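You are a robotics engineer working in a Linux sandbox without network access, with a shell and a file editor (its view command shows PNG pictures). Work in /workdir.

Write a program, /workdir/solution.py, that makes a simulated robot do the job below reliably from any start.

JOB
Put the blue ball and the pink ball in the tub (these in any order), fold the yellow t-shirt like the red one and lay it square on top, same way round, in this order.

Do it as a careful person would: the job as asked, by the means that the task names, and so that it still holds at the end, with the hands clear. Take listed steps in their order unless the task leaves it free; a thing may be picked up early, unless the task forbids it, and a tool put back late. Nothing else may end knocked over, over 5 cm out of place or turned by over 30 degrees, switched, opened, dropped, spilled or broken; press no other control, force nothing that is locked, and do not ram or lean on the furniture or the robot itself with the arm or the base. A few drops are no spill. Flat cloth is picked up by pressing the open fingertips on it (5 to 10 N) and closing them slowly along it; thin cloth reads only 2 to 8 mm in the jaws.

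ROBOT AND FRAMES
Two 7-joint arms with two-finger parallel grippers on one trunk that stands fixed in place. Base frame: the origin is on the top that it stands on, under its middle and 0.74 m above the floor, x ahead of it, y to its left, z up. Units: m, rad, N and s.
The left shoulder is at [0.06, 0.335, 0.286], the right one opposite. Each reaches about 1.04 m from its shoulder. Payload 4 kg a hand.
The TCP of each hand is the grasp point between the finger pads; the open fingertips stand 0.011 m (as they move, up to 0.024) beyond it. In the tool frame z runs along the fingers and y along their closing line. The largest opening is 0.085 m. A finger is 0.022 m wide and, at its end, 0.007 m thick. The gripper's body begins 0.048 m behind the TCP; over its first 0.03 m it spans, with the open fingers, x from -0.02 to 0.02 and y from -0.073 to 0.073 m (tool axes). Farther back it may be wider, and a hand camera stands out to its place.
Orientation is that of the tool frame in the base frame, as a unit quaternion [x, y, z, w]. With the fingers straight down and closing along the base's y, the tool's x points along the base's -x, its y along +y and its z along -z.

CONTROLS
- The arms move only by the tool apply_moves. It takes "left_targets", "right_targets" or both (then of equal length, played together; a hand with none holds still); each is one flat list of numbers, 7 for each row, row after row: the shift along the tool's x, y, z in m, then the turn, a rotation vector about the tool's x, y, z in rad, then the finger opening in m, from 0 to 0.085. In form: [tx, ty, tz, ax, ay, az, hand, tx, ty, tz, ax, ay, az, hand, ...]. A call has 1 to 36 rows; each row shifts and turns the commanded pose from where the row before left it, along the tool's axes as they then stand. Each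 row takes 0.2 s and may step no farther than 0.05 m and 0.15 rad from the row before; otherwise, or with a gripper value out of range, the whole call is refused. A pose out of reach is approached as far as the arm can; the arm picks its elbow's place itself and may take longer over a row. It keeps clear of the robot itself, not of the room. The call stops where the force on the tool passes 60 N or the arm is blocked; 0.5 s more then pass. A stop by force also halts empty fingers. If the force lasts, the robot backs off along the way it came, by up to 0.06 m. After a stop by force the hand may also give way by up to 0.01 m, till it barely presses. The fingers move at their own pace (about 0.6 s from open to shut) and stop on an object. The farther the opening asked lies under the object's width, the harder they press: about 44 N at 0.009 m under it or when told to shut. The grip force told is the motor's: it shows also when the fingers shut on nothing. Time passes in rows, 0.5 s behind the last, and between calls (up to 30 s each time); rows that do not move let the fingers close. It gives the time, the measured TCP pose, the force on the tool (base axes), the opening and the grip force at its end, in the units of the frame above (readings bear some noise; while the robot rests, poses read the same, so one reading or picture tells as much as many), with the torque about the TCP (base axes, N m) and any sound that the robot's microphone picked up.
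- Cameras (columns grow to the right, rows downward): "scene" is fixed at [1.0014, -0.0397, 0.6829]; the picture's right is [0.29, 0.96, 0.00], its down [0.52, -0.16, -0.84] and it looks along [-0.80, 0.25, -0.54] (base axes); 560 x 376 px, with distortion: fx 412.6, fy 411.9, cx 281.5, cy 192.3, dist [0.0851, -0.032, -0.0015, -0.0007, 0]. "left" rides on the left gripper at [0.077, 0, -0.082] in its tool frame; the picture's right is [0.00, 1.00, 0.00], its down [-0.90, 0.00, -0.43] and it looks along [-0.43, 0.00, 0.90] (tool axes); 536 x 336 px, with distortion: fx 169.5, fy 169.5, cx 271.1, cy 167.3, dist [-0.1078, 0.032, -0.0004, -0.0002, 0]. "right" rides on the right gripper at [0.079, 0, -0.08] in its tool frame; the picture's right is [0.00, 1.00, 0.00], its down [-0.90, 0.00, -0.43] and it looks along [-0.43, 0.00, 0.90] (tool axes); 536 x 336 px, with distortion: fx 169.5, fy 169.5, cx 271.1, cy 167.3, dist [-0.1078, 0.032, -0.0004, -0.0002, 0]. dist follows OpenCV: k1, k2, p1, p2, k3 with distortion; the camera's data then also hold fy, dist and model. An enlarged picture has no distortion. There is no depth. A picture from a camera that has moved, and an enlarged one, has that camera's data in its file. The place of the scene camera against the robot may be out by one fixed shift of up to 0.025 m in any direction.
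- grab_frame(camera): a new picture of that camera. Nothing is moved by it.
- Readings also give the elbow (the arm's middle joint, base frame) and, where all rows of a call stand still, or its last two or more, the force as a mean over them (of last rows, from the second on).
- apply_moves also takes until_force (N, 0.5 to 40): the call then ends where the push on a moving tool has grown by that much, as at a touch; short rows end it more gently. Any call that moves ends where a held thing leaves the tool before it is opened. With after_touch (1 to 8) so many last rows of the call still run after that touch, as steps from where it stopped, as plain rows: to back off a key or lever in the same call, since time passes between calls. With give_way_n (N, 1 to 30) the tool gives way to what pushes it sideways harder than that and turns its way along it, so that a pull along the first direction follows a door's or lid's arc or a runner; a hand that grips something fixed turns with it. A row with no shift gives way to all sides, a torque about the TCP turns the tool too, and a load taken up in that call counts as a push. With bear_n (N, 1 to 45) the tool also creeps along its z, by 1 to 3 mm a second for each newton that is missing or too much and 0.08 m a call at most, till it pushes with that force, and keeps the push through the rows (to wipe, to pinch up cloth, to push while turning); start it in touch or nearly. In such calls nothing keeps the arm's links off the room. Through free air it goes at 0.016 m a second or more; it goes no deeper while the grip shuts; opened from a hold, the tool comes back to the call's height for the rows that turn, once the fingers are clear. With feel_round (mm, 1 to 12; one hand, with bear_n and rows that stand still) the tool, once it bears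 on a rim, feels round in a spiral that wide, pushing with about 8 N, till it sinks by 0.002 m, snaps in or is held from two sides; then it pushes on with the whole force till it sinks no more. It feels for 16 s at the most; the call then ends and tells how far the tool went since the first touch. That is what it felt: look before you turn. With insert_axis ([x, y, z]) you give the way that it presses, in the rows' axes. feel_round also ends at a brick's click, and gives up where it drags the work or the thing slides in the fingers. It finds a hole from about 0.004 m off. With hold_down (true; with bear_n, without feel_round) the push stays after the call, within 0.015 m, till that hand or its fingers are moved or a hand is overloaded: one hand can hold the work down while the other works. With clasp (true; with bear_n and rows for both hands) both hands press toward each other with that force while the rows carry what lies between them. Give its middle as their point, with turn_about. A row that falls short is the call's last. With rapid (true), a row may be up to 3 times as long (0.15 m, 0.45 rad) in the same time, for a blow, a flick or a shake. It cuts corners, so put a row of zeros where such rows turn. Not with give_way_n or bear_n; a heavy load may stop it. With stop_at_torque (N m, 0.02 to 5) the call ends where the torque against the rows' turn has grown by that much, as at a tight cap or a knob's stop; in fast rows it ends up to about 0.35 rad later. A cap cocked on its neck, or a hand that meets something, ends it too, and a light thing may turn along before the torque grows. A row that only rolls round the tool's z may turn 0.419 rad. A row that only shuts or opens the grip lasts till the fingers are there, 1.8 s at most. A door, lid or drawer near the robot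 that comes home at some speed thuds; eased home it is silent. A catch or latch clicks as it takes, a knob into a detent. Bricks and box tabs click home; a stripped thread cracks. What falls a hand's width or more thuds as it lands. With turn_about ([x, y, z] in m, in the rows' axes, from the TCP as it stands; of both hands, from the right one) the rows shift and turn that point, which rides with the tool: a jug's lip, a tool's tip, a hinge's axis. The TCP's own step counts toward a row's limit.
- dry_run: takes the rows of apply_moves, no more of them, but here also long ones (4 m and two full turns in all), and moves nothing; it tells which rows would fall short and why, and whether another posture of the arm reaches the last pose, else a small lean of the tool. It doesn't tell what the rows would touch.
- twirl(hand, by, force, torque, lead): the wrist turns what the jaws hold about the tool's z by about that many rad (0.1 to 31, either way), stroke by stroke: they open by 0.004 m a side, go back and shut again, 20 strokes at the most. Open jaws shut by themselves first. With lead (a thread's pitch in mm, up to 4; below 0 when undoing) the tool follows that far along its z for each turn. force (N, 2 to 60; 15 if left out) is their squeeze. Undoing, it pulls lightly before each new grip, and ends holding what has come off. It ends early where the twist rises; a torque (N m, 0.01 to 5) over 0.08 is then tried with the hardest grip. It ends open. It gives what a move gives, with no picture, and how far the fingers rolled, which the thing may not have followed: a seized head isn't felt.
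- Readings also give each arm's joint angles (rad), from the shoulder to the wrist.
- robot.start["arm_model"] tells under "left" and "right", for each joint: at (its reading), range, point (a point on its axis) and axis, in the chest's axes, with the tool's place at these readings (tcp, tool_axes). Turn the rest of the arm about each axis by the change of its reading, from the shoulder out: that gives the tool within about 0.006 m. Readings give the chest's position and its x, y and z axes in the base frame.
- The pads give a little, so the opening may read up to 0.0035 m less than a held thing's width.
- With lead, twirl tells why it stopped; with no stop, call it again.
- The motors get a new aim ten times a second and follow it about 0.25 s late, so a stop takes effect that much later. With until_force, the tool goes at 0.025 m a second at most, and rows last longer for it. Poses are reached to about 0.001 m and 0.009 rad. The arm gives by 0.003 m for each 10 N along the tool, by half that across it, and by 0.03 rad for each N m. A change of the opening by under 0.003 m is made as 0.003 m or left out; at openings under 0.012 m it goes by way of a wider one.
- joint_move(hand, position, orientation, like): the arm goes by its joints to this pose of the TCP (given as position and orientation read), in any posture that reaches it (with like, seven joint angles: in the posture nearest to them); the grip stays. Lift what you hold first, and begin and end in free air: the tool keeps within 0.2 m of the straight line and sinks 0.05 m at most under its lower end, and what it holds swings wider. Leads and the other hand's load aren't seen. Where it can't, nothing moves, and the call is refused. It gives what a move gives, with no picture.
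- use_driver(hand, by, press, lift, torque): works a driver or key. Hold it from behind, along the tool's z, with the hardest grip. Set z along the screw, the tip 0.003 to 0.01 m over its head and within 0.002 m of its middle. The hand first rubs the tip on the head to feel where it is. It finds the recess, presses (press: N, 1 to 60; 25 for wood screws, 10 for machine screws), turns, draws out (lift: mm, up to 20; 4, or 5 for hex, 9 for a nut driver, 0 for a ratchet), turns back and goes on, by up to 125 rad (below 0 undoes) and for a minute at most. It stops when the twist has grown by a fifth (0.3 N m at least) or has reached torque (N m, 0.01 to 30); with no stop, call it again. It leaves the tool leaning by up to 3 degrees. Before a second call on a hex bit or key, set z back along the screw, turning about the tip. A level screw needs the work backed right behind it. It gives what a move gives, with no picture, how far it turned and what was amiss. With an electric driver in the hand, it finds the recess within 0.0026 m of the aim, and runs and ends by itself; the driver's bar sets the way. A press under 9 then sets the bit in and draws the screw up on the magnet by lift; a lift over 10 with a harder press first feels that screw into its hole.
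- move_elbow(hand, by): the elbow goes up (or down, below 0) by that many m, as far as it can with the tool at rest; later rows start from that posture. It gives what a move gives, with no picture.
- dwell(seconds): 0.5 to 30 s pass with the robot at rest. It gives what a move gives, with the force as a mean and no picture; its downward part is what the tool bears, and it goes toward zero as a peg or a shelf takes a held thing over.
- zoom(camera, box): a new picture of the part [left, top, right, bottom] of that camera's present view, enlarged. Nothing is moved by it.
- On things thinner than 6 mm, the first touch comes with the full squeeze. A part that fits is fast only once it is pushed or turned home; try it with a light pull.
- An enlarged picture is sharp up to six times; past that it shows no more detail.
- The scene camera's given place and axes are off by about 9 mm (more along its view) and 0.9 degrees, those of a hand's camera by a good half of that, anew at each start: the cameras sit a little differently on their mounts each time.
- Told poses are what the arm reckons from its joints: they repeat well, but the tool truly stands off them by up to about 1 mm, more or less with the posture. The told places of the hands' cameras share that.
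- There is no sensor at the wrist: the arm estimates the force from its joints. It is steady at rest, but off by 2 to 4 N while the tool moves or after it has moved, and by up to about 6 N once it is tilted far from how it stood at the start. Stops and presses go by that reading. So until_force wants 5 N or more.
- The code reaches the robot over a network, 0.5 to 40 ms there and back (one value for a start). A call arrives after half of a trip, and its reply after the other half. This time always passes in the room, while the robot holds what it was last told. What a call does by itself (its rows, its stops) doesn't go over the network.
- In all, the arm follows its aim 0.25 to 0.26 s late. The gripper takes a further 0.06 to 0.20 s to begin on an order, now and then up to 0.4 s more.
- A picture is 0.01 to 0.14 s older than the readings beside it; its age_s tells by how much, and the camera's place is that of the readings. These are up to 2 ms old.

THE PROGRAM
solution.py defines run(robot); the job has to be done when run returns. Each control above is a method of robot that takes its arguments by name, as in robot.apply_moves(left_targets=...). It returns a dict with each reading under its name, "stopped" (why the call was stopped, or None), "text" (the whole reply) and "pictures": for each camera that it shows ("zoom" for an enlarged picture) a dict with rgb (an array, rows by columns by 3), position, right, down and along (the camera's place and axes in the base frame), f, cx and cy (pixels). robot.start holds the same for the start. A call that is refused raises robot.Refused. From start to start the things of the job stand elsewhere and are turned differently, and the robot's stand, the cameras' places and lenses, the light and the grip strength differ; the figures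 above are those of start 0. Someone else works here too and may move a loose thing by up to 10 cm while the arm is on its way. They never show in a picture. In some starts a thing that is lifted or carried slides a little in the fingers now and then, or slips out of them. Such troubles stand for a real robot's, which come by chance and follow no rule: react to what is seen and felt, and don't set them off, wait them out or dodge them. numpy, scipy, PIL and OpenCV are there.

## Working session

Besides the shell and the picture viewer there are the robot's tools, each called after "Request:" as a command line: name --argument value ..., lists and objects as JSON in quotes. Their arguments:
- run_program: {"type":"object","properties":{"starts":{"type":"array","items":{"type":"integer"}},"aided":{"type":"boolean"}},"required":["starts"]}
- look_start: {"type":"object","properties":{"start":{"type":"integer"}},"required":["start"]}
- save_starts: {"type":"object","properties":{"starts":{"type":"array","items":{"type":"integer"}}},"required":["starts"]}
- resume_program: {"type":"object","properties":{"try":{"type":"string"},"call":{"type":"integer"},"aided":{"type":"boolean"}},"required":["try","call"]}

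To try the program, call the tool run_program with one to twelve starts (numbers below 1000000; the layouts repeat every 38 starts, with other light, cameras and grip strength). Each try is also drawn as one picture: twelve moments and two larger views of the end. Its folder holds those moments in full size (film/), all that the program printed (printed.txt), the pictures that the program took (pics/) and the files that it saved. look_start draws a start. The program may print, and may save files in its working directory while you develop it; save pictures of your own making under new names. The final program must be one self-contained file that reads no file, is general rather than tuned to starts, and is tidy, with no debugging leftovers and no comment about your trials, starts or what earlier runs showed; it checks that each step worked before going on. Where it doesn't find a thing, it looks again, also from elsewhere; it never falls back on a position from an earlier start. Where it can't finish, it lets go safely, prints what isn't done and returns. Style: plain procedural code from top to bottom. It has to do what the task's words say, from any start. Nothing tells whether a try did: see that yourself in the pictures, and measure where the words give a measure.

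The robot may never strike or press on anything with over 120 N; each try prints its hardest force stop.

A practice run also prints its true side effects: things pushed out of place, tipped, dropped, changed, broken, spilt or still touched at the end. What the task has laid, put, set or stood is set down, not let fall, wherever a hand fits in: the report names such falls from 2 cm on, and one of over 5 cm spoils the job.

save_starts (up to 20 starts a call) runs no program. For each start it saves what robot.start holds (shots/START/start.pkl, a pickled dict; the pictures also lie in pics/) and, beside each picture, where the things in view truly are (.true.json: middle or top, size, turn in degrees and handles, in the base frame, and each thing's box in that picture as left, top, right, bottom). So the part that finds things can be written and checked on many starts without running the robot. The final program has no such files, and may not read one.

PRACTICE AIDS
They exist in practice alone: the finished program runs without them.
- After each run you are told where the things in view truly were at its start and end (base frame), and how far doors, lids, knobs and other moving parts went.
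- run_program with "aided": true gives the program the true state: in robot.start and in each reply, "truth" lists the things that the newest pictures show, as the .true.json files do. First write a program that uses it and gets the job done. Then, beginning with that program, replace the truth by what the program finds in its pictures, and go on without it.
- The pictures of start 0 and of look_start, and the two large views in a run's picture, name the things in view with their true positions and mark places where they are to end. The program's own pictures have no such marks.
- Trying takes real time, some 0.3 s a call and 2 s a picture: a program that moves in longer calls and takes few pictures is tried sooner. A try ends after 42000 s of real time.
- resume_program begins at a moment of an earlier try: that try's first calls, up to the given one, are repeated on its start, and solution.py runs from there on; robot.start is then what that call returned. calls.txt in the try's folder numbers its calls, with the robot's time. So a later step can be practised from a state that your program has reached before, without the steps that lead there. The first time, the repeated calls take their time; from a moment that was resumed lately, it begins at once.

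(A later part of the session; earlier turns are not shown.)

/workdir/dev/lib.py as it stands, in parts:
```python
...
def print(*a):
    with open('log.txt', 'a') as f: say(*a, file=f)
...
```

```bash
cd /workdir/dev; cat steps.py
```

```text
# ---------------------------------------------------------------- looking

SWEEP = np.array([[0.24, 0.55], [0.28, -0.05], [0.33, -0.6], [0.3, 0.25], [0.2, 0.8], [0.25, -0.3]])


def hand_for(place):
    return 'left' if place[1] > 0.2 else 'right'


def view(place, reach, turn=0, hand=None):
    """An enlarged picture of the table round a place, from a hand held above it."""
    place, hand = np.array(place[:2]), hand or hand_for(place)
    yaw = turn + (20 if place[1] > 0.4 else 0)
    spots = np.array([viewpoint([place[0] + ahead, place[1], 0.48], [*(place - 0.155 * unit(yaw)), 0], yaw) for ahead in (0, 0.03, 0.06, 0.1)])
    spot = spots[np.maximum(arm(hand, spots)[1].max(1), 0.005).argmin()]
    spot[6] = OPEN
    ways = {side: [raised(side), aside(side), pose()] for side in HANDS if size(S[side][:2] - place) < 0.42 and not holds_cloth(side)}
    move(**{**ways, hand: [raised(hand), spot, spot]})
    S['wide'] = photo(hand)
    return enlarged(hand, S['wide'], np.c_[from_frame(reach * np.array([[0.7, 1], [0.7, -1], [-0.7, 1], [-0.7, -1]]), place, yaw), np.zeros(4)])


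def find(finder, near, reach=0.36):
    """Look for a thing near a place, then from the sides, then all over the table."""
    for place, turn in [(near, 0), (near, 40), (near, -40)] + [(place, 0) for place in SWEEP]:
        found = finder(view(place, reach, turn))
        if found is not None:
            return found
        reach = 0.42
    return None


# ---------------------------------------------------------------- balls

def box_gap(boxes, points):
    """How far boxes are from the nearest of some points; below 0 where one is inside."""
    gap, (c, s) = np.inf, unit(boxes[..., 2])
    for point in points:
        x, y = np.moveaxis(point - boxes[..., :2], -1, 0)
        along, across = abs(x * c + y * s) - boxes[..., 3] / 2, abs(y * c - x * s) - boxes[..., 4] / 2
        gap = np.minimum(gap, np.hypot(np.maximum(along, 0), np.maximum(across, 0)) + np.minimum(np.maximum(along, across), 0))
    return gap


def rim(box):
    steps = np.linspace(-0.5, 0.5, 9)
    return from_frame([p for a in steps for b in (-0.5, 0.5) for p in ([a, b], [b, a])] * box[3:], box, box[2])


def grasp_pose(hand, place, z, yaws, near=()):
    """The easiest pose at a place that has one of these yaws and keeps the open fingers off the points near it."""
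    yaw, tilt = (grid.ravel() for grid in np.meshgrid(nearest(np.array(yaws), outward(hand, place)), np.arange(-20, 41, 5.0)))
    q = np.c_[np.tile([*place[:2], z], (len(yaw), 1)), yaw, (tilt * unit(yaw)).T, 0 * yaw]
    room = box_gap(np.c_[q[:, :2], yaw + 90, np.tile([0.11, 0.025], (len(yaw), 1))], near)
    cost = ((arm(hand, q)[1] * 400) ** 2).sum(1) + (tilt / 20) ** 2 + ((yaw - S[hand][3]) / 120) ** 2 + (np.maximum(0.025 - room, 0) * 150) ** 2
    return q[cost.argmin()]


def backed(q, distance, grip=np.nan):
    return np.r_[q[:3] - distance * axes(q)[:, 2], q[3:6], grip]


def holds_ball(hand):
    return S['reply'][hand + '_grip_width'] > BALL_HEIGHT - 0.007


def take_ball(hand, colour, ball, near):
    for _ in range(3):
        q = grasp_pose(hand, ball, 0.013, np.arange(0, 360, 15.0), near)
        move(**{hand: [raised(hand), backed(q, 0.13, OPEN), backed(q, 0.08), backed(q, 0.08)]})
        seen = find_ball(photo(hand), colour)
        log('BALL', colour, ball, seen) #DEV
        if seen is None or size(seen - ball) > 0.15:
            return False
        ball, shift = seen, size(seen - ball)
        if shift < 0.02:
            q[:2] = ball
            if move(**{hand: [backed(q, 0.06), backed(q, 0)]}, until_force=15):
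                move(**{hand: [pose(lean=q[4:6], grip=BALL_HEIGHT - 0.011), pose(lean=q[4:6]), backed(q, 0.1)]})
            return holds_ball(hand)
    return False


def set_ball_in_tub(hand, tub, other):
    """Lower the held ball into the end of the tub that is farther from the other ball."""
    for _ in range(3):
        end = max((from_frame([a, 0], tub, tub[2]) for a in (-0.033, 0.033)), key=lambda p: size(p - other))
        q = grasp_pose(hand, end, TUB_HEIGHT - 0.001, [tub[2], tub[2] + 180])
        above = backed(q, 0.13) - np.r_[0.04 * unit(q[3]), np.zeros(5)]
        move(**{hand: [raised(hand), above, above]})
        seen = find_tub(photo(hand))
        log('TUB', tub, seen) #DEV
        if not holds_ball(hand):
            return
        if seen is None:
            continue
        tub, shift = seen, seen[:2] - tub[:2]
        if size(shift) < 0.02:
            q[:2] += shift
            move(**{hand: backed(q, 0.045)})
            move(**{hand: backed(q, 0)}, until_force=8)
            move(**{hand: [pose(lean=q[4:6], grip=0.065), pose(lean=q[4:6]), backed(q, 0.1)]})
            return
    put_down(hand)


def put_down(hand):
    move(**{hand: [pose(S['taken from'], 0.12), pose(z=0.05)]})
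    move(**{hand: pose(z=0.013)}, until_force=8)
    move(**{hand: [pose(grip=OPEN), pose(), raised(hand)]})


def in_tub(ball, tub):
    return box_gap(tub, [ball]) < -0.01


def tub_and_balls(picture):
    things = find_tub(picture), {colour: find_ball(picture, colour) for colour in ('blue', 'pink')}, find_pile(picture)
    return None if things[0] is None or any(ball is None for ball in things[1].values()) else things


def put_balls_in_tub():
    near = SWEEP[0]
    for _ in range(8):
        found = find(tub_and_balls, near, 0.42)
        if found is None:
            return False
        tub, balls, pile = found
        S['tub'], hand = tub, hand_for(tub)
        left_over = sorted((colour for colour in balls if not in_tub(balls[colour], tub)), key=lambda colour: -size(balls[colour] - tub[:2]))
        if not left_over:
            return True
        S['taken from'] = balls.pop(left_over[0])
        other, = balls.values()
        things = np.concatenate([rim(box[:5]) for box in (tub, np.r_[other, 0, 0.045, 0.045], pile) if box is not None])
        if take_ball(hand, left_over[0], S['taken from'], things):
            set_ball_in_tub(hand, tub, other)
    return False


# ---------------------------------------------------------------- moving the pile and the tub
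# Only the left hand reaches the pile where it stands. So it is slid round the left arm's foot to a station, and pushed back at the end.

def station():
    return np.array([np.clip(S['edge'] - 0.06, 0.265, 0.29), 0.21])


def slide_pile(marks):
    """Press the open fingertips on the pile and take it through some poses, cutting the corners a little."""
    way, options = stretched(marks, np.ceil(size(np.diff(marks, axis=0)[:, :2]) / 0.02 + 0.01)), []
    way[1:-1] = gaussian_filter1d(way, 1.5, axis=0, mode='nearest')[1:-1]
    for ahead, turn, tilt in product((0.045, 0.0), range(-80, 81, 20), range(-30, 11, 5)):
        places, yaws = [from_frame(ahead * unit(turn), box, box[2]) for box in way], way[:, 2] + turn
        options.append(np.c_[places, PILE_HEIGHT - 0.005 + 0 * yaws, yaws, (tilt * unit(yaws)).T, OPEN + 0 * yaws])
    q = min(options, key=lambda q: (max(arm('left', q)[1].max(), q[:, 0].max() + 0.035 - S['edge']) * 400) ** 2 + (size(q[0, 4:6]) / 20) ** 2)
    log('SLIDE', np.round(way[[0, -1]], 3).tolist(), round(q[0, 3] - way[0, 2]), np.round(q[0, 4:6]), arm('left', q)[1].max().round(3)) #DEV
    if move(left=[raised('left'), backed(q[0], 0.09, OPEN), backed(q[0], 0.03), q[0]], step=[0.045, 0.045, 0.03, 0.015]):
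        move(left=list(q), step=0.025, rows=[6] + [1] * (len(q) - 1), bear_n=12)
    move(left=backed(S['left'], 0.08), step=0.03)


def turn_pile(pile, to):
    """Turn the pile on the spot, with a fingertip low against each of its ends, near opposite corners. It lags a little behind them."""
    ways, count, sense = {}, int(abs(to - pile[2]) / 10) + 2, np.sign(to - pile[2])
    turns = np.r_[pile[2], np.linspace(pile[2], to + 7 * sense, count), to + 7 * sense]
    for hand, side in zip(HANDS, (1, -1)):
        reaches = 0.124 + np.r_[0.03, np.zeros(count), 0.018]
        places = [from_frame([side * reach, side * 0.06 * sense], pile, turn) for reach, turn in zip(reaches, turns)]
        way = [pose(place, 0.007, turn, -24 * unit(turn / 2 if hand == 'left' else -90), 0) for place, turn in zip(places, turns)]
        ways[hand] = [raised(hand), backed(way[0], 0.13), *way, backed(way[-1], 0.13)]
    return move(**ways, step=[0.045, 0.045, 0.035] + [0.015] * (count + 1) + [0.045])


def push_pile(hand, pile, face, half, shift):
    """Push the pile along by a shift, with the open fingertips low on the side that looks away from a heading."""
    way, yaw = unit(np.clip(nearest(heading(shift), face), face - 22, face + 22)), nearest(face, outward(hand, pile), 180)
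    start, shift = pile[:2] - way * (half + 0.006) / (way @ unit(face)), (shift @ way) * way
    places = np.r_[[start - 0.045 * unit(face)], np.linspace(start, start + shift, 6), [start + shift - 0.02 * unit(face)]]
    options = [np.array([pose(place, (tilt - 46) / 3500, yaw, tilt * unit(face), OPEN) for place in places]) for tilt in range(26, 55, 7)]
    q = min(options, key=lambda q: max(arm(hand, q)[1][:, :2].max(), 0.003))
    other = HANDS[hand == 'left']
    ways = {other: [raised(other), aside(other) + np.r_[0, 0.2 * (other == 'left'), 0.1, np.zeros(4)], pose(), pose()],
            hand: [raised(hand), pose(q[0, :2] - 0.03 * unit(face), 0.16, yaw, grip=OPEN), backed(q[0], 0.05), q[0]]}
    if move(**ways, step=[0.045, 0.045, 0.045, 0.02]):
        move(**{hand: list(q[1:])}, step=0.018)
    move(**{hand: [backed(S[hand], 0.05), pose(z=0.17)]})


def push_tub(tub, shift):
    """Push the tub along its length with two fingertips, as nearly by a shift as that goes."""
    face = nearest(tub[2], heading(shift), 180)
    way = unit(np.clip(heading(shift), face - 10, face + 10))
    start = tub[:2] - (tub[3] / 2 + 0.006) * unit(face)
    end = start + (shift @ way) * way
    above = pose(start - 0.022 * unit(face), 0.12, nearest(face, outward('left', tub), 180), grip=0.035)
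    if move(left=[raised('left'), above, pose(z=0.06)]) and move(left=pose(z=0.012), until_force=10):
        move(left=[pose(start), pose(end), pose(end - 0.015 * unit(face))], step=0.015)
    move(left=raised('left'))


def see_pile(near):
    """Find the pile, and look again from right above it if it was elsewhere than thought."""
    S['pile'] = find(find_pile, near, 0.34)
    if S['pile'] is not None and size(S['pile'][:2] - near[:2]) > 0.05:
        S['pile'] = find(find_pile, S['pile'], 0.34)
    log('PILE', None if S['pile'] is None else np.round(S['pile'], 3).tolist()); pile_truth() #DEV
    return S['pile']


def move_tub(place):
    """Push the tub until it is level with a place."""
    for _ in range(4):
        tub = find(find_tub, S['tub'], 0.3)
        log('TUB', None if tub is None else np.round(tub, 3).tolist()) #DEV
        if tub is None:
            break
        S['tub'], shift = tub, place - tub[:2]
        if abs(shift @ unit(tub[2])) < 0.015:
            return True
        push_tub(tub, shift)
        S['tub'] = place
    return False


def bring_pile():
    """Clear the way, slide the pile to its station and turn its collar to the right."""
    near = S.get('home', SWEEP[0] - [0.1, 0])
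    for _ in range(7):
        pile, near = see_pile(near), station()
        if pile is None:
            break
        if 'home' not in S:
            S['home'] = np.r_[pile[0], max(pile[1], min(pile[1] + 0.02, 0.535)), np.clip(5, pile[2] - 14, pile[2] + 14)]
            S['tub home'] = find(find_tub, S['tub'], 0.3)
            if S['tub home'] is None:
                break
        if pile[1] > 0.35:
            tub = S['tub home']
            way = unit(np.clip(90, nearest(tub[2], 90, 180) - 10, nearest(tub[2], 90, 180) + 10))
            if not move_tub(tub[:2] + way * max(S['home'][1] + 0.22 - tub[1], 0) / way[1]):
                break
            lane = min(near[0] + 0.015, S['edge'] - 0.055)
            slide_pile([pile[:3], [lane, min(pile[1] + 0.02, S['home'][1]), S['home'][2]], [lane, near[1], S['home'][2]]])
        elif size(pile[:2] - near) > (0.022 if pile[2] < 60 else 0.035):
            slide_pile([pile[:3], [*near, pile[2]]])
        elif abs(pile[2] - 90) > 7:
            turn_pile(pile, 90)
        else:
            return True
    return False


def put_pile_back():
    """Turn the pile back and push it home, first past the arm's foot and then in beside it. Then push the tub back too."""
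    home, near = S['home'], station()
    corner = np.array([near[0], min(home[1], 0.63)])
    for _ in range(8):
        pile = see_pile(near)
        if pile is None:
            break
        shift, near = home[:2] - pile[:2], pile[:2]
        if pile[2] > 32 and pile[1] < 0.35:
            turn_pile(pile, 17)
        elif pile[1] < corner[1] - 0.025 and pile[0] > 0.22:
            near = corner
            push_pile('right', pile, home[2] + 90, 0.095, near - pile[:2])
        elif shift[0] < -0.015:
            near = home
            push_pile('left', pile, home[2] + 180, 0.11, shift)
        else:
            return move_tub(S['tub home'][:2]) and size(shift) < 0.04
    return False
```

```bash
cd /workdir/dev; cat cloth.py
```

```text
# ---------------------------------------------------------------- spreading the shirt

def middle():
    """The middle of the free part of the table."""
    return np.array([min(S['edge'] - 0.125, 0.28), -0.02])


def see_shirt():
    hand = 'left' if holds_cloth('right') else 'right'
    place = np.array([S['edge'] / 2 + 0.03, 0.03 if hand == 'left' else 0])
    for turn, shift in ((0, 0), (25, 0.12), (-25, -0.15)):
        found = find_shirt(view(place + [0, shift], 0.39, turn, hand))
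        shirt() #DEV
        if found is not None:
            return found
    return None


def on_table(place):
    return np.array([min(place[0], S['edge'] - 0.022), place[1]])


def let_go(hands=HANDS):
    """Lower what the hands hold on to the table, open them and lift them off."""
    empty = [hand for hand in hands if S[hand][6] == 0 and not holds_cloth(hand)]
    if empty:
        move(**{hand: [raised(hand), aside(hand)] for hand in empty})
    hands = [hand for hand in hands if holds_cloth(hand)]
    if any(S[hand][2] > 0.1 for hand in hands):
        shift = middle() - np.mean([S[hand][:2] for hand in hands], 0)
        move(**{hand: pose(S[hand][:2] + shift, 0.06) for hand in hands})
    if hands:
        back = max(np.mean([S[hand][0] for hand in hands]) - S['edge'] + 0.05, 0)
        move(**{hand: [pose([S[hand][0] - back], 0.008), pose(grip=0.04), pose(), pose(z=0.11)] for hand in hands}, step=[0.03, 1, 1, 0.04])


def corner_spot(shirt, hand, cost, depth):
    """Where and which way to pinch the best corner that a hand can reach."""
    flaw, inward = corners(shirt['outline'])
    spots = shirt['outline'] + depth * inward
    cost = np.minimum(flaw, 6) + cost + 100 * np.isinf(flaw) + 200 * np.maximum(spots[:, 0] - S['edge'] + 0.025, 0)
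    for _ in range(8):
        i = cost.argmin()
        if pinch_poses({hand: (on_table(spots[i]), nearest(heading(inward[i]), outward(hand, spots[i]), 180))})[1] < 12:
            break
        cost[size(spots - spots[i]) < 0.04] += 100
    return on_table(spots[i]), heading(inward[i])


def draw_out(shirt):
    """Lift the shirt by one corner till it hangs free, and lay it down drawn out long. The right hand keeps hold."""
    place, inward = corner_spot(shirt, 'right', 0, 0.013)
    start, end = np.array([0.21, 0.12]), np.array([min(S['edge'] - 0.03, 0.42), -0.32])
    twist = nearest(heading(end - start) + 70 - inward, 0)
    if not pinch({'right': (place, nearest(inward, 45 - twist / 2, 180))}, 0.03):
        return False
    yaw = np.clip(S['right'][3] + twist, -75, 145)
    way = [pose(z=0.25), pose(start, 0.53, yaw), pose(), pose(start + 0.25 * (end - start), 0.36), pose(start + 0.8 * (end - start), 0.12), pose(end, 0.07)]
    return move(right=way, rows=[1, 1, 4, 1, 1, 1]) and holds_cloth('right')


def pair_heading():
    return nearest(heading(S['left'][:2] - S['right'][:2]), 90)


def carry(way, span, **options):
    """Move both hands, a span apart, through waypoints (their middle, their height, the heading from right to left)."""
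    start, ways = pair_heading(), {hand: [] for hand in HANDS}
    marks = np.array([[*(S['left'][:3] + S['right'][:3]) / 2, start]] + [[*place, z, turn] for place, z, turn in way])
    parts = np.maximum(np.ceil(abs(np.diff(marks[:, 3])) / 20), 1)
    for x, y, z, turn in np.transpose([np.interp(np.arange(1, parts.sum() + 1), np.r_[0, np.cumsum(parts)], column) for column in marks.T]):
        for hand, side in zip(HANDS, (1, -1)):
            place = [x, y] + side * span / 2 * unit(turn)
            ways[hand].append(pose(place, z, np.clip(S[hand][3] + turn - start, *outward(hand, place) + np.array([-135, 135]))))
    return move(**ways, **options) and all(holds_cloth(hand) for hand in HANDS)


def share_out(places, yaw, final):
    """Give two places to the hands, with the closing line along yaw + 90, for a carry that ends at a final heading."""
    choices = []
    for left, right in (places, places[::-1]):
        start = nearest(heading(left - right), 90)
        spots = {hand: (place, nearest(yaw, (outward(hand, place) + outward(hand, middle()) - final(start) + start) / 2, 180))
                 for hand, place in zip(HANDS, (left, right))}
        choices.append((pinch_poses(spots)[1] + ((start - 90) / 60) ** 2 + (abs(start - final(start)) > 135), spots))
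    return min(choices, key=lambda choice: choice[0])[1]


def shake_out(shirt, cost):
    """Give the left hand a corner too, hang the shirt between the hands and lay it down towards the robot."""
    place, inward = corner_spot(shirt, 'left', cost, 0.016)
    done = pinch({'left': (place, nearest(inward, outward('left', place), 180))}, 0.035)
    if done:
        span = np.clip(size(S['left'][:3] - S['right'][:3]), 0.22, 0.39)
        front, here = min(S['edge'], 0.47) - 0.045, (S['left'][:2] + S['right'][:2]) / 2
        way = [([front, 0], 0.44, 90)] * 2 + [([front - 0.02, 0], 0.33, 90), ([front - 0.14, 0], 0.22, 90), ([max(front - 0.29, 0.15), 0], 0.05, 90)]
        done = carry([(here, 0.16, pair_heading())] + way, span + 0.04, step=0.04)
    S['ends'] = [S[hand][:2] for hand in HANDS]
    let_go(['left'] if done else HANDS)


def lay_from_hem(hem, turn_over):
    """Hang the shirt from the corners of its hem and draw it flat along the table, collar to the right."""
    across, up = (hem[0] - hem[1]) / size(hem[0] - hem[1]), heading(hem[0] - hem[1]) + 90
    places = [on_table(corner - side * 0.02 * across + (0.01 if turn_over else 0.02) * unit(up)) for corner, side in zip(hem, (1, -1))]

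    def final(start):
        return 180 * ((nearest(up - start, 0) > 0) != turn_over)

    if not pinch(share_out(places, up + 90, final), 0.03 if turn_over else 0.04):
        return False
    start, turn, x = pair_heading(), final(pair_heading()), np.clip(S['edge'] - 0.11, 0.25, 0.28)
    span, here = max(size(places[0] - places[1]), 0.272), np.mean(places, 0)
    hang = np.array([x + 0.01, -0.2])
    way = [(here + 0.06 * unit(up), 0.14, start), ((here + hang) / 2 + 0.04 * unit(up), 0.36, (2 * start + turn) / 3)] + [(hang, 0.46, turn)] * 4
    return (carry(way, span) and carry([([x + 0.01, -0.17], 0.4, turn), ([x + 0.005, 0.02], 0.16, turn), ([x, 0.13], 0.05, turn),
                                        ([x, 0.19], 0.02, turn)], span, step=0.035))


def extents(along, across, stations):
    """Where a patch begins and ends along one direction, at stations across it."""
    return np.transpose([[cut.min(initial=0), cut.max(initial=0)] for cut in (along[abs(across - at) < 0.004] for at in stations)])


def gauge(shirt, first=-0.11):
    """Measure a shirt that lies front up, collar to the right. Its print marks the middle, and its near side the way to the hem."""
    if shirt is None or area(shirt['print']) < 0.003:
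        return None
    way = 90
    for _ in range(3):
        g = {'frame': (shirt['print'].mean(0), way), 'across': np.linspace(-0.09, 0.09, 13)}
        u, v = in_frame(shirt['patch'], *g['frame']).T
        g['top'], g['hem'] = extents(u, v, g['across'])
        g['along'] = np.linspace(first, np.median(g['hem']) - 0.03, 12)
        g['far'], g['near'] = extents(v, u, g['along'])
        way += np.clip(np.degrees(np.median((g['near'][4:] - g['near'][:-4]) / (g['along'][4] - g['along'][0] + 1e-9))), -15, 15)
    log('GAUGE', np.round(g['frame'][0], 3), round(g['frame'][1]), 'print', round(area(shirt['print']), 4), *(f"{k} {' '.join(map(str, abs(np.round(g[k][::2] * 1000).astype(int))))} |" for k in ('hem', 'top', 'near', 'far'))) #DEV
    return g


def lies_flat(shirt):
    """Whether the shirt lies open and front up, with its collar to the right. Its far side may hang over the table's edge."""
    g = gauge(shirt, 0.0)
    if g is None:
        return False
    on_top = g['frame'][0][0] - g['across'] < S['edge'] - 0.025
    overhang = from_frame(np.c_[g['along'], g['far']], *g['frame'])[:, 0] > S['edge'] - 0.012
    return (abs(g['frame'][1] - 90) < 15 and g['frame'][0][0] < S['edge'] - 0.045 and (g['hem'][on_top] > 0.18).all() and (g['top'][on_top] < -0.125).all()
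            and (g['near'] > 0.13).all() and (overhang | (g['far'] < -0.13)).all())


def spread_shirt():
    """Work the shirt flat, front up, from whatever state it is in."""
    stage, hem_lays = 0, 0
    for _ in range(S.get('tries', 24)):
        shirt = see_shirt()
        if shirt is None:
            break
        if not holds_cloth('right') and lies_flat(shirt):
            return shirt
        hem, outline = find_hem(shirt, 90 if hem_lays else 0), shirt['outline']
        if hem is not None and hem_lays < 3:
            let_go()
            lay_from_hem(hem, hem_lays > 0 and area(shirt['print']) < 0.0003)
            stage, hem_lays = 0, hem_lays + 1
            let_go()
        elif stage == 0 or not holds_cloth('right'):
            let_go()
            stage, hem_lays = 1, 0
            draw_out(shirt)
        elif stage == 1:
            stage = 2
            shake_out(shirt, -100 * size(outline - S['right'][:2]))
        else:
            stage = 0
            shake_out(shirt, -100 * abs(in_frame(outline, S['ends'][0], heading(S['ends'][1] - S['ends'][0]))[:, 1]))
    let_go()
    return None


# ---------------------------------------------------------------- folding
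# The ways of the hands are lists of (distance, height).

TUCK = [(0.03, 0.06), (0.09, 0.125), (0.15, 0.14), (0.15, 0.14), (0.07, 0.052), (0.015, 0.022), (0.005, 0.012)]
PAGE = [(-0.29, 0.06), (-0.22, 0.08), (-0.14, 0.09), (-0.075, 0.125), (-0.03, 0.168), (0.005, 0.187), (0.05, 0.155), (0.075, 0.11), (0.088, 0.062)]


def release(way):
    """Open both hands a little and stroke the pinched cloth flat as they leave."""
    return move(**{hand: [pose(grip=0.025), pose(), pose(S[hand][:2] + 0.035 * way, S[hand][2] + 0.002), pose(z=S[hand][2] + 0.09)] for hand in HANDS},
                step=[1, 1, 0.02, 0.045])


def tuck(g, at_hem, at_shoulder, side):
    """Lift one side along its fold line, and set it down so that the flap and the sleeve trail in underneath. The near side also draws the shirt off the table's edge."""
    way = g['frame'][1]
    places = {'left': from_frame([np.interp(at_hem, g['across'], g['hem']) - 0.02, at_hem], *g['frame']),
              'right': from_frame([np.interp(at_shoulder, g['across'], g['top']) + 0.03, at_shoulder], *g['frame'])}
    if not pinch({hand: (place, nearest(way, outward(hand, place), 180)) for hand, place in places.items()}):
        return False
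    inward, draw = unit(way - 90 * side), max(g['frame'][0][0] + 0.105 - S['edge'], 0) * (side > 0)
    steps = np.array(S.get('tuck', TUCK)) - np.outer([0, 0, 0, 0, 0, 0.4, 1], [draw, 0])
    ways = {hand: [pose(places[hand] + apart * unit(way) + a * inward, z) for a, z in steps] for hand, apart in zip(HANDS, (0.004, -0.004))}
    return move(**ways, step=0.03, rows=[1, 1, 1, 2, 1, 1, 1]) and all(holds_cloth(hand) for hand in HANDS) and release(-inward)


def fold_sides(shirt, width):
    """Tuck both sides under, and give the measures of the strip."""
    g, line = gauge(shirt, 0.0), width / 2 - 0.006
    if not tuck(g, np.median(g['near'][-3:]) - 0.16 + line, line, 1) or (g := gauge(see_shirt())) is None:
        return None
    if not tuck(g, np.median(g['near'][-4:]) - width + 0.01, (np.median(g['near'][:4]) - width + 0.008 - line) / 2, -1):
        return None
    return gauge(see_shirt())


def pinch_strip(g, at, spread):
    """Pinch the strip near both its sides; the left hand takes the side to which the spread leads. Gives the place between the hands."""
    centre = np.interp(at, g['along'], (g['near'] + g['far']) / 2)
    spots = {hand: (from_frame([at, centre + side * spread], *g['frame']), g['frame'][1] - 90 + side * (55 if side * spread > 0 else 15))
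             for hand, side in zip(HANDS, (1, -1))}
    return from_frame([at, centre], *g['frame']) if pinch(spots, 0.04, 0.002) else None


def make_room(g):
    """Draw the strip away by its shoulders, to make room for the pile at its hem."""
    here = pinch_strip(g, np.interp([-0.06, 0.06], g['across'], g['top']).mean() + 0.03, 0.06)
    end = np.minimum(station() - [0, 0.54], S['edge'] - 0.088)
    return here is not None and carry([(here - [0, 0.03], 0.04, 180), (end + [0, 0.03], 0.04, 180), (end, 0.014, 180)], 0.124, step=0.03) and release(unit(-90))


def fold_onto_pile(g, pile):
    """Draw the middle of the strip over the pile. The pile stops the hem, so the lower half turns over like a page, and the upper half follows."""
    here = pinch_strip(g, g['top'].min() + S.get('fold', 0.222), -0.062)
    if here is None:
        return False
    start, along = pair_heading(), unit(pile[2])
    turn = nearest(pile[2] + 90, start, 180)
    first = in_frame(here, pile, pile[2])[0] + 0.01
    way = [(pile[:2] + a * along, z, turn) for a, z in [(max(first, -0.33), 0.02)] + S.get('page', PAGE)]
    return carry(way, 0.128, step=0.03) and release(along)


def is_strip(g):
    """Whether both sides are tucked under, straight and evenly."""
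    if g is None:
        return False
    width, offset = g['near'] - g['far'], (g['near'] + g['far']) / 2
    return 0.14 < width.min() and width.max() < 0.2 and abs(offset).max() < 0.02 and g['hem'][3:-3].min() > 0.2 and g['top'][3:-3].max() < -0.14
```

```bash
cd /workdir/dev; cat devlib.py fake.py states.py zs.py pack.py seq.py rep.py; ls /workdir /workdir/runs | tail -70; cat /tmp/p.py /tmp/q.py
```

```text
import time, pickle, os
def log(*a):
    with open('log.txt', 'a') as f: print(*a, file=f)

def note(part):
    r = S['reply']; n = len(next(iter(part.values())))
    full = {h: part.get(h, np.tile(S[h], (n, 1))) for h in HANDS}
    st = strain(full)
    log(f"[t={r['time']:.1f} n={n-1} real {time.time()-S.get('t0', time.time()):.0f}s strain {st.max():.3f}@{np.unravel_index(st.argmax(), st.shape)[1]}]", r['stopped'] or '')
    S['t0'] = time.time()
    for h, P in part.items():
        m = measured(h, P[-1, 3])
        log(f"     {h[0].upper()} {np.round(P[-1,:3],3).tolist()} yaw {P[-1,3]:.0f} lean {np.round(P[-1,4:6]).tolist()} err {np.round((m-P[-1,:6])[:3]*1000).tolist()} w={r[h+'_grip_width']} F={r[h+'_wrist_force']} q7={np.degrees(r[h+'_joint angles'][6])*(1 if h=='right' else -1):.0f} elb {np.round(r[h+'_elbow']-arm(h,P[-1:])[0][0,8],2).tolist()} j {np.round(r[h+'_joint angles'][:3],1).tolist()}")
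    extra = [l for l in r['text'].split('\n') if not l.startswith(('time', 'left_', 'right_', 'chest', 'left joints', 'right joints'))]
    if extra: log('   ', extra)

def variant(n, tag):
    for k in range(999):
        try:
            os.makedirs(f'/workdir/dev/lock/{tag}_{k}'); print('VARIANT', k % n); log('VARIANT', k % n); return k % n
        except FileExistsError: pass

def truth(name, r=None):
    return [t for t in (r or S['robot'].start)['truth'] if t['name'] == name and 'centre' in t][0]

def shirt(r=None):
    try: t = truth('yellow t-shirt', r or S['seen'])
    except (IndexError, KeyError): log('SHIRT not seen'); return
    log('SHIRT', t['centre'], t['own_corners'], 'neck', t['neck'], 'open', t['lies_open'], 'top', t['top_z'])
    return t

def overview(c, r=0.27, h='right', z=0.45, yaw=None):
    c = np.array([c[0], c[1], 0.0]); s = 1 if h == 'right' else -1
    move(**{h: viewpoint(c + [0, -0.05 * s, z], c, 90 * s if yaw is None else yaw)})
    p = photo(h); shirt()
    return enlarged(h, p, [c + [r, r, 0], c - [r, r, 0]])

def pair(c, z, ang, d):
    """left and right poses of a two-hand hold; ang is the heading from right to left"""
    return np.r_[np.array(c) + unit(ang) * d / 2, z], np.r_[np.array(c) - unit(ang) * d / 2, z]


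def top(c, h='right', z=0.0, r=(0.2, 0.3), yaw=0):
    move(**{h: [pose(z=max(S[h][2], z + 0.1)), viewpoint([c[0] + 0.05, c[1], 0.42], [c[0] - 0.06, c[1], z], yaw)]})
    p = photo(h); shirt()
    return enlarged(h, p, [[c[0] + r[0], c[1] + r[1], z], [c[0] - r[0], c[1] - r[1], z]])


def pile_truth():
    for t in S['seen'].get('truth', []):
        if t['name'] == 'folded red t-shirt': S['red'] = t; log('RED', t['centre'], t['yaw'])

def report():
    pile_truth(); t = shirt()
    if t and 'red' in S:
        r = S['red']; o = np.array(r['centre'][:2]); a = r['yaw'] - 90
        f = lambda p: np.round(np.r_[in_frame(np.array(p[:2]), o, a), p[2]] * 1000).astype(int).tolist()
        log('REL box', [f(c)[:2] for c in t['corners']], 'top', t['top_z'])
        log('REL centre', f(t['centre']), 'corners', [f(c) for c in t['own_corners']], 'neck', f(t['neck']))
"""a perfect kinematic robot with the least-norm arm, printing the planner's log"""
import sys, pickle, os, numpy as np, re
sys.path.insert(0, '/workdir'); sys.path.insert(0, '/workdir/dev')
import solution as m
from solution import *
class Fake:
    class Refused(Exception): pass
    def __init__(s, k=25):
        s.start = pickle.load(open(f'/workdir/shots/{k}/start.pkl', 'rb')); s.r = dict(s.start); s.r['text'] = 'time'; s.r['stopped'] = None
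    def apply_moves(s, **kw):
        s.r = dict(s.r)
        for h in HANDS:
            if h + '_targets' not in kw: continue
            rows = np.reshape(kw[h + '_targets'], (-1, 7)); p = np.array(s.r[h + '_position']); R = Rot.from_quat(s.r[h + '_orientation'])
            assert len(rows) <= 36
            for w in rows:
                assert size(w[:3]) <= 0.05 and size(w[3:6]) <= 0.15, w
                p = p + R.apply(w[:3]); R = R * Rot.from_rotvec(w[3:6])
            s.r[h + '_position'] = p; s.r[h + '_orientation'] = R.as_quat(); s.r[h + '_grip_width'] = max(rows[-1, 6], 0.004)
        s.r['time'] += 0.2 * len(rows) + 0.5
        return s.r
    def grab_frame(s, camera): return s.start
    def zoom(s, camera, box): return {'pictures': {'zoom': s.start['pictures'][camera]}}
LOG = []
def setup(edge=0.47):
    LOG.clear(); m.log = lambda *a: LOG.append(' '.join(map(str, a)))
    m.rows_with_elbow_up = lambda h, p: len(p) - 1
    S.clear(); begin(Fake()); S['edge'] = edge
    move(left=aside('left'), right=aside('right')); LOG.clear()
def show():
    print(re.sub(r'\n     ', ' ', re.sub(r' err .*| real \d+s', '', '\n'.join(LOG)))); LOG.clear()
def worst():
    w = [(float(a), int(b)) for a, b in re.findall(r'strain ([\d.]+)@(\d+)', '\n'.join(LOG))]; LOG.clear(); return w
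"""states.py RUNPREFIX [from] [to] [cols] [res]: top views of the shirt looks (hand camera zooms of the table's middle), with true corners"""
import sys,glob,re,os; sys.path.insert(0,'/workdir/dev')
from top import *
def looks(d):
    fs=sorted(glob.glob(d+'/pics/*zoom.png')); out=[]
    for f in fs:
        j=json.load(open(f[:-4]+'.json'))
        if abs(j['position'][1])<0.19 and j['position'][2]<0.6: out.append(f)
    return out
if __name__=='__main__':
    a=sys.argv[1:]+[None]*5; ims=[];L=[]; box=(0.0,0.52,-0.36,0.3); r=float(a[4] or 0.0016)
    for d in sorted(glob.glob('/workdir/runs/%s*'%a[0])):
        t=open(d+'/log.txt').read() if os.path.exists(d+'/log.txt') else ''; C=[eval(m) for m in re.findall(r'SHIRT \[.*?\] (\[\[.*?\]\])',t)]; fs=looks(d); C=C+[None]*(len(fs)-len(C))
        for f,c4 in list(zip(fs,C))[int(a[1] or 0):int(a[2] or 99)]:
            im=grid(topview(loadpic(f),*box,r,0.006),*box,r)
            for n,c in zip('12BA',c4 or []): cv2.putText(im,n,(int((c[1]-box[2])/r)-5,int((c[0]-box[0])/r)+5),0,0.5,(0,0,255),2)
            ims.append(im); L.append(d.split('start')[1]+' '+os.path.basename(f)[:3]+' '+''.join(re.findall(r'VARIANT (\d)',t)))
    montage(ims,'/workdir/view/a.png',int(a[3] or 4),1,L)
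import sys,glob,re,os; sys.path.insert(0,'/workdir/dev')
from states import *
ims=[];L=[]
for a in sys.argv[2:]:
    run,rng=a.split(':'); lo,hi=map(int,rng.split('-')); d=glob.glob('/workdir/runs/%s'%run.replace('_','_start'))[0]
    for f in sorted(glob.glob(d+'/pics/*zoom.png')):
        if lo<=int(os.path.basename(f)[:3])<=hi:
            im=cv2.imread(f); s=min(260/im.shape[0],400/im.shape[1]); im=cv2.resize(im,None,fx=s,fy=s,interpolation=cv2.INTER_AREA)
            o=np.zeros((260,400,3),np.uint8); o[:im.shape[0],:im.shape[1]]=im[:260,:400]; ims.append(o); L.append(run+' '+os.path.basename(f)[:3])
montage(ims,'/workdir/view/a.png',int(sys.argv[1]),1,L)
"""top views of the last pile looks in the true frame of the red shirt, and a look from the scene camera"""
import sys,glob,re,os; sys.path.insert(0,'/workdir/dev')
from top import *
def packview(f, c, yaw, z, r=0.0008, R=0.16):
    pic=loadpic(f); a=np.arange(-R,R,r); U,V=np.meshgrid(a,a,indexing='ij'); e1=unit(yaw-90); e2=unit(yaw)
    P=np.dstack([c[0]+U*e1[0]+V*e2[0], c[1]+U*e1[1]+V*e2[1], np.full_like(U,z)])
    uv=project(pic,P).astype(np.float32); im=cv2.remap(pic['rgb'],uv[...,0],uv[...,1],cv2.INTER_LINEAR)[...,::-1].copy()
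    y=(im[...,0]<0.47*im[...,1])&(im[...,1]>0.6*im[...,2])&(im[...,2]>60); y=cv2.morphologyEx(y.astype(np.uint8),cv2.MORPH_OPEN,np.ones((3,3)))>0
    if y.any(): print('  seen extents along',np.round([U[y].min(),U[y].max()],3),'across',np.round([V[y].min(),V[y].max()],3))
    px=lambda u,v:(int((v+R)/r),int((u+R)/r))
    cv2.rectangle(im,px(-0.1145,-0.0945),px(0.1145,0.0945),(255,0,0),1)
    cv2.rectangle(im,px(-0.1395,-0.1195),px(0.1395,0.1195),(0,0,255),1)
    return im
if __name__=='__main__':
    ims=[]; L=[]
    for d in sorted(sum((glob.glob('/workdir/runs/%s*'%p) for p in sys.argv[1].split(',')),[])):
        t=open(d+'/log.txt').read(); R=re.findall(r'RED (\[.*?\]) ([-\d.]+)\nSHIRT.*\n(REL.*\nREL.*)',t)
        zs=sorted(glob.glob(d+'/pics/*zoom.png')); hand=lambda f: json.load(open(f[:-4]+'.json'))['position'][0]<0.8
        for f,(c,y,rel) in zip([f for f in zs if hand(f)][-len(R):],R):
            print(d[14:],c,y,rel.replace('\n',' ')); ims.append(packview(f,eval(c),float(y),0.058)); L.append(d[14:])
        if zs and not hand(zs[-1]):
            im=cv2.imread(zs[-1]); s=400/min(im.shape[:2]); im=cv2.resize(im,None,fx=s,fy=s); y,x=(np.array(im.shape[:2])-400)//2; ims.append(im[y:y+400,x:x+400]); L.append('')
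    montage(ims,'/workdir/view/a.png',int((sys.argv+[4])[2]),1,L)
"""seq.py RUN [from]: all zooms of a run in one picture"""
import sys,glob,re,os; sys.path.insert(0,'/workdir/dev')
from states import *
a=sys.argv[1:]+[None]*3; ims=[]; L=[]
for d in sorted(glob.glob('/workdir/runs/%s*'%a[0])):
    t=open(d+'/log.txt').read(); print(d); print('\n'.join(l[:170] for l in t.split('\n') if re.match(r'HEM|GAUGE|   (hem|top|near|far|SHORT)|REL|RED|PILE|VARIANT|PACK', l) or 'stopped in' in l and l[0]=='['))
    for f in sorted(glob.glob(d+'/pics/*zoom.png'))[int(a[1] or 0):]:
        im=cv2.imread(f); s=min(260/im.shape[0],400/im.shape[1]); im=cv2.resize(im,None,fx=s,fy=s,interpolation=cv2.INTER_AREA)
        o=np.zeros((260,400,3),np.uint8); o[:im.shape[0],:im.shape[1]]=im[:260,:400]; ims.append(o); L.append(os.path.basename(f)[:3])
montage(ims,'/workdir/view/a.png',int(a[2] or 3),1,L)
"""rep.py RUNPREFIX [from] [res]: shirt looks and the last zooms in one picture, and the measures"""
import sys,glob,re,os; sys.path.insert(0,'/workdir/dev')
from states import *
a=sys.argv[1:]+[None]*4; box=(0.03,0.5,-0.33,0.25); r=float(a[2] or 0.0015); ims=[]; L=[]; rows=[]
for d in sorted(glob.glob('/workdir/runs/%s*'%a[0])):
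    t=open(d+'/log.txt').read(); print(d); print('\n'.join(l[:170] for l in t.split('\n') if re.match(r'HEM|GAUGE|   (hem|top|near|far|SHORT)|REL|RED|PILE|VARIANT|PACK', l) or 'stopped in' in l and l[0]=='['))
    lk=looks(d); H=int((box[1]-box[0])/r)
    for f in lk[int(a[1] or 0):]:
        ims.append(grid(topview(loadpic(f),*box,r,0.006),*box,r)); L.append(d.split('start')[1]+' '+os.path.basename(f)[:3])
    rest=[f for f in sorted(glob.glob(d+'/pics/*zoom.png')) if lk and f>lk[-1] or not lk][-3:]
    for f in rest:
        im=cv2.imread(f); w=int((box[3]-box[2])/r); s=H/im.shape[0]; im=cv2.resize(im,None,fx=s,fy=s); x=max(0,(im.shape[1]-w)//2); ims.append(im[:H,x:x+w]); L.append(os.path.basename(f)[:3])
montage(ims,'/workdir/view/a.png',int(a[3] or 4),1,L)
007_start18
007_start25
007_start4
008_start25
009_start25
010_start25
011_start25
012_start25
013_start25
014_start25
015_start25
016_start25
017_start25
018_start25
019_start25
020_start25
021_start25
022_start25
023_start25
024_start10
024_start17
024_start2
024_start20
024_start21
024_start23
024_start26
024_start30
024_start33
024_start37
024_start5
024_start7
025_start2
025_start20
025_start23
025_start25
026_start0
026_start1
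026_start11
026_start3
026_start4
026_start6
026_start8
026_start9
027_start1
027_start12
027_start26
027_start8
028_start12
028_start25
029_start25
029_start8
030_start25
031_start25
032_start25
033_start25
034_start25
035_start25
036_start25
037_start25
038_start25
039_start25
040_start25
041_start15
041_start16
041_start22
041_start28
042_start2
042_start24
042_start29
042_start5
import sys,time; sys.path.insert(0,'/workdir/dev')
from fake import *
def G(x,y,h):
    return {'frame':(np.array([x,y]),h),'across':np.linspace(-.09,.09,13),'top':np.full(13,-.185),'hem':np.full(13,.235),'along':np.linspace(-.11,.2,12),'near':np.full(12,.085),'far':np.full(12,-.085)}
def ps(g, at, spread):
    centre=0
    spots = {hand: (from_frame([at, centre + side * spread], *g['frame']), g['frame'][1] - 90 + (-side*S['ny'] if side * spread > 0 else 0)) for hand, side in zip(HANDS, (1, -1))}
    ok=pinch(spots, 0.04, 0.002); S['info']=[np.round(S[h][3:6]).astype(int).tolist() for h in HANDS]
    return from_frame([at, centre], *g['frame'])
m.pinch_strip=ps
for sy in (0.21,0.17):
    for edge,x,h,ph in ((0.47,0.26,90,90),(0.47,0.28,93,85),(0.47,0.25,87,95),(0.32,0.23,90,90)):
        setup(edge); S['ny']=180; st=station(); st[1]=sy; m.station=lambda:st
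        make_room(G(x,0.0,h)); a=max(worst()); ya=S['info']
        move(left=aside('left'), right=aside('right')); worst()
        fold_onto_pile(G(min(st[0],edge-0.088),sy-0.38,90),np.r_[st,ph]); b=max(worst())
        print(sy,edge,ph,a,ya,'|',b,S['info'],[np.round(S[h][3:6]).astype(int).tolist() for h in HANDS],flush=True)
import sys,time; sys.path.insert(0,'/workdir/dev')
from fake import *
def bend(hand,q):
    P=arm(hand,q)[0]; f=P[:,12]-P[:,8]; return np.degrees(np.arccos((f*axes(q)[:,:,2]).sum(1)/size(f)))
setup()
for yend in (0.21,0.15,0.11):
  res=[]
  for lx in range(-20,21,5):
   for ly in range(-10,26,5):
    for la in (0.5,1.0):
     sc=[]
     for x in (0.265,0.295):
        turns=np.linspace(90,10,9); c=np.c_[np.full(9,x),np.interp(turns,[50,90],[yend,0.21])]
        P={}
        for hand,side in zip(HANDS,(1,-1)):
            P[hand]=np.array([pose(from_frame([side*0.124,-side*0.06],cc,t),0.007,t,-26*unit(t*la) if hand=='left' else (lx,ly),0) for cc,t in zip(c,turns)])
        st=strain(P); st[:,[8,18,7,17]]=0
        over=min(np.array([lx,ly])@unit(t) for t in turns)
        sc.append((st.max(),np.unravel_index(st.argmax(),st.shape)[1],bend('right',P['right']).min(),bend('left',P['left']).min(),over))
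     sc=np.array(sc); res.append((round(sc[:,0].max(),3),int(sc[sc[:,0].argmax(),1]),round(sc[:,2].min()),round(sc[:,3].min()),round(sc[0,4]),lx,ly,la))
  print(yend)
  for r in sorted([r for r in res if r[4]>=-5],key=lambda r:r[0]*2000-min(r[2],35))[:6]: print('  ',[float(v) for v in r])
```

View /workdir/start0/pics/000_scene.png

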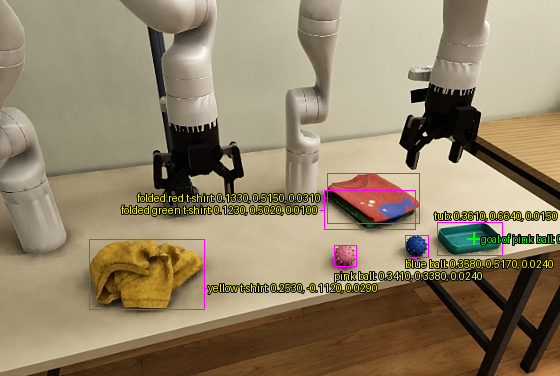

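```bash
cd /workdir; ls shots | tr '\n' ' '; ls shots/25 shots/25/pics; python3 - <<'E'
import json,glob,numpy as np
for k in range(38):
    T={}
    for f in glob.glob(f'/workdir/shots/{k}/pics/*.true.json'):
        j=json.load(open(f))
        for t in (j if isinstance(j,list) else j.get('things',j.get('truth',[]))):
            if 'centre' in t or 'top' in t: T.setdefault(t['name'],t)
    s=''
    for n in ('folded red t-shirt','folded green t-shirt','tub','blue ball','pink ball','yellow t-shirt'):
        t=T.get(n)
        s+= (f" {n.split()[-2][:3] if ' ' in n else n}({t['centre'][0]:.3f},{t['centre'][1]:.3f},{t.get('yaw',0):.0f})" if t and 'centre' in t else f' {n[:8]}?')
    print(k,s)
E
```

```text
0 1 10 11 12 13 14 15 16 17 18 19 2 20 21 22 23 24 25 26 27 28 29 3 30 31 32 33 34 35 36 37 4 5 6 7 8 9 shots/25:
pics
start.pkl

shots/25/pics:
000_left.json
000_left.png
000_left.true.json
000_right.json
000_right.png
000_right.true.json
000_scene.json
000_scene.png
000_scene.true.json
0  red(0.133,0.515,104) gre(0.123,0.502,101) tub? blu(0.358,0.517,163) pin(0.341,0.338,61) yel(0.253,-0.112,0)
1  red(0.082,0.630,117) gre(0.075,0.625,115) tub? blu(0.381,0.568,170) pin(0.405,0.388,-47) yel(0.231,-0.059,0)
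2  folded r? folded g? tub? blu(0.220,0.530,-43) pin(0.259,0.340,57) yel(0.182,-0.089,0)
3  red(0.087,0.664,81) gre(0.077,0.668,79) tub? blu(0.340,0.367,-53) pin(0.276,0.611,-19) yel(0.245,-0.002,0)
4  red(0.133,0.681,82) gre(0.123,0.685,79) tub? blu(0.387,0.309,157) pin(0.318,0.453,32) yel(0.199,-0.041,0)
5  red(0.106,0.551,99) gre(0.094,0.540,96) tub? blu(0.294,0.568,117) pin(0.313,0.384,33) yel(0.151,-0.091,0)
6  red(0.226,0.658,88) gre(0.216,0.656,86) tub? blu(0.408,0.443,17) pin(0.287,0.310,-44) yel(0.257,-0.053,0)
7  folded r? folded g? tub? blu(0.229,0.247,-165) pin(0.250,0.338,-127) yel(0.189,-0.156,0)
8  red(0.196,0.532,83) gre(0.186,0.536,80) tub? blu(0.395,0.614,82) pin(0.411,0.338,-4) yel(0.295,-0.080,0)
9  red(0.127,0.591,119) gre(0.120,0.587,116) tub? blu(0.282,0.327,168) pin(0.439,0.412,171) yel(0.208,-0.072,0)
10  folded r? folded g? tub? blu(0.249,0.528,107) pin(0.253,0.260,-145) yel(0.119,-0.130,0)
11  red(0.120,0.671,81) gre(0.110,0.674,78) tub? blu(0.404,0.588,148) pin(0.256,0.378,-97) yel(0.206,0.005,0)
12  red(0.094,0.600,109) gre(0.085,0.590,107) tub? blu(0.373,0.540,-11) pin(0.353,0.329,6) yel(0.224,-0.027,0)
13  red(0.177,0.603,93) gre(0.166,0.598,90) tub? blu(0.418,0.559,89) pin(0.398,0.388,56) yel(0.296,-0.073,0)
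14  red(0.086,0.592,106) folded g? tub? blu(0.334,0.379,15) pin(0.317,0.491,77) yel(0.305,-0.080,0)
15  red(0.143,0.567,107) gre(0.134,0.556,104) tub? blu(0.369,0.483,-143) pin(0.280,0.391,-92) yel(0.228,-0.164,0)
16  red(0.123,0.549,109) folded g? tub? blu(0.280,0.292,-165) pin(0.371,0.431,-128) yel(0.206,-0.125,0)
17  folded r? folded g? tub? blu(0.384,0.550,69) pin(0.380,0.301,-173) yel(0.289,-0.041,0)
18  red(0.155,0.568,96) gre(0.143,0.559,94) tub? blu(0.335,0.287,129) pin(0.405,0.439,1) yel(0.300,-0.023,0)
19  folded r? folded g? tub? blu(0.396,-0.626,-19) pin(0.356,-0.455,-41) yel(0.097,-0.163,0)
20  folded r? folded g? tub? blu(0.340,0.251,116) pin(0.320,0.365,-49) yel(0.286,-0.150,0)
21  folded r? folded g? tub? blu(0.291,0.577,58) pin(0.278,0.335,-57) yel(0.205,-0.092,0)
22  red(0.085,0.548,117) gre(0.078,0.543,114) tub? blu(0.325,0.277,87) pin(0.282,0.424,157) yel(0.253,-0.193,0)
23  folded r? folded g? tub? blu(0.336,0.443,-92) pin(0.314,0.245,93) yel(0.223,-0.103,0)
24  red(0.105,0.691,87) gre(0.095,0.691,84) tub? blu(0.311,0.491,176) pin(0.324,0.640,-91) yel(0.210,0.036,0)
25  red(0.127,0.548,101) gre(0.116,0.536,99) tub? blu(0.311,0.327,6) pin(0.336,0.225,-5) yel(0.276,-0.096,0)
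26  red(0.050,0.583,68) gre(0.040,0.579,66) tub? blu(0.277,0.557,82) pin(0.216,0.289,-51) yel(0.274,-0.092,0)
27  red(0.157,0.592,81) gre(0.147,0.595,79) tub? blu(0.332,0.316,-11) pin(0.244,0.365,-53) yel(0.290,-0.060,0)
28  red(0.151,0.557,113) gre(0.143,0.550,110) tub? blu(0.283,0.358,-95) pin(0.323,0.287,-5) yel(0.214,-0.135,0)
29  red(0.165,0.556,73) gre(0.156,0.554,70) tub? blu(0.292,0.270,-17) pin(0.275,0.363,39) yel(0.223,-0.101,0)
30  red(0.111,0.510,80) gre(0.101,0.512,78) tub? blu(0.361,0.316,120) pin(0.356,0.468,-103) yel(0.201,-0.112,0)
31  red(0.143,0.557,82) gre(0.133,0.560,80) tub? blu(0.316,0.255,129) pin(0.343,0.390,37) yel(0.266,-0.171,0)
32  red(0.151,0.563,110) gre(0.143,0.554,108) tub? blu(0.340,0.423,72) pin(0.252,0.327,33) yel(0.245,-0.100,0)
33  folded r? folded g? tub? blu(0.355,0.563,84) pin(0.375,0.360,108) yel(0.211,-0.060,0)
34  red(0.106,0.572,80) folded g? tub? blu(0.320,0.351,-142) pin(0.428,0.543,148) yel(0.258,-0.116,0)
35  red(0.091,0.538,59) folded g? tub? blu(0.406,0.501,104) pin(0.340,0.299,-96) yel(0.299,-0.091,0)
36  red(0.181,0.587,112) gre(0.173,0.579,109) tub? blu(0.353,0.343,165) pin(0.410,0.447,-108) yel(0.278,-0.216,0)
37  folded r? folded g? tub? blu(0.299,0.131,138) pin(0.295,0.259,-48) yel(0.259,-0.233,0)
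```

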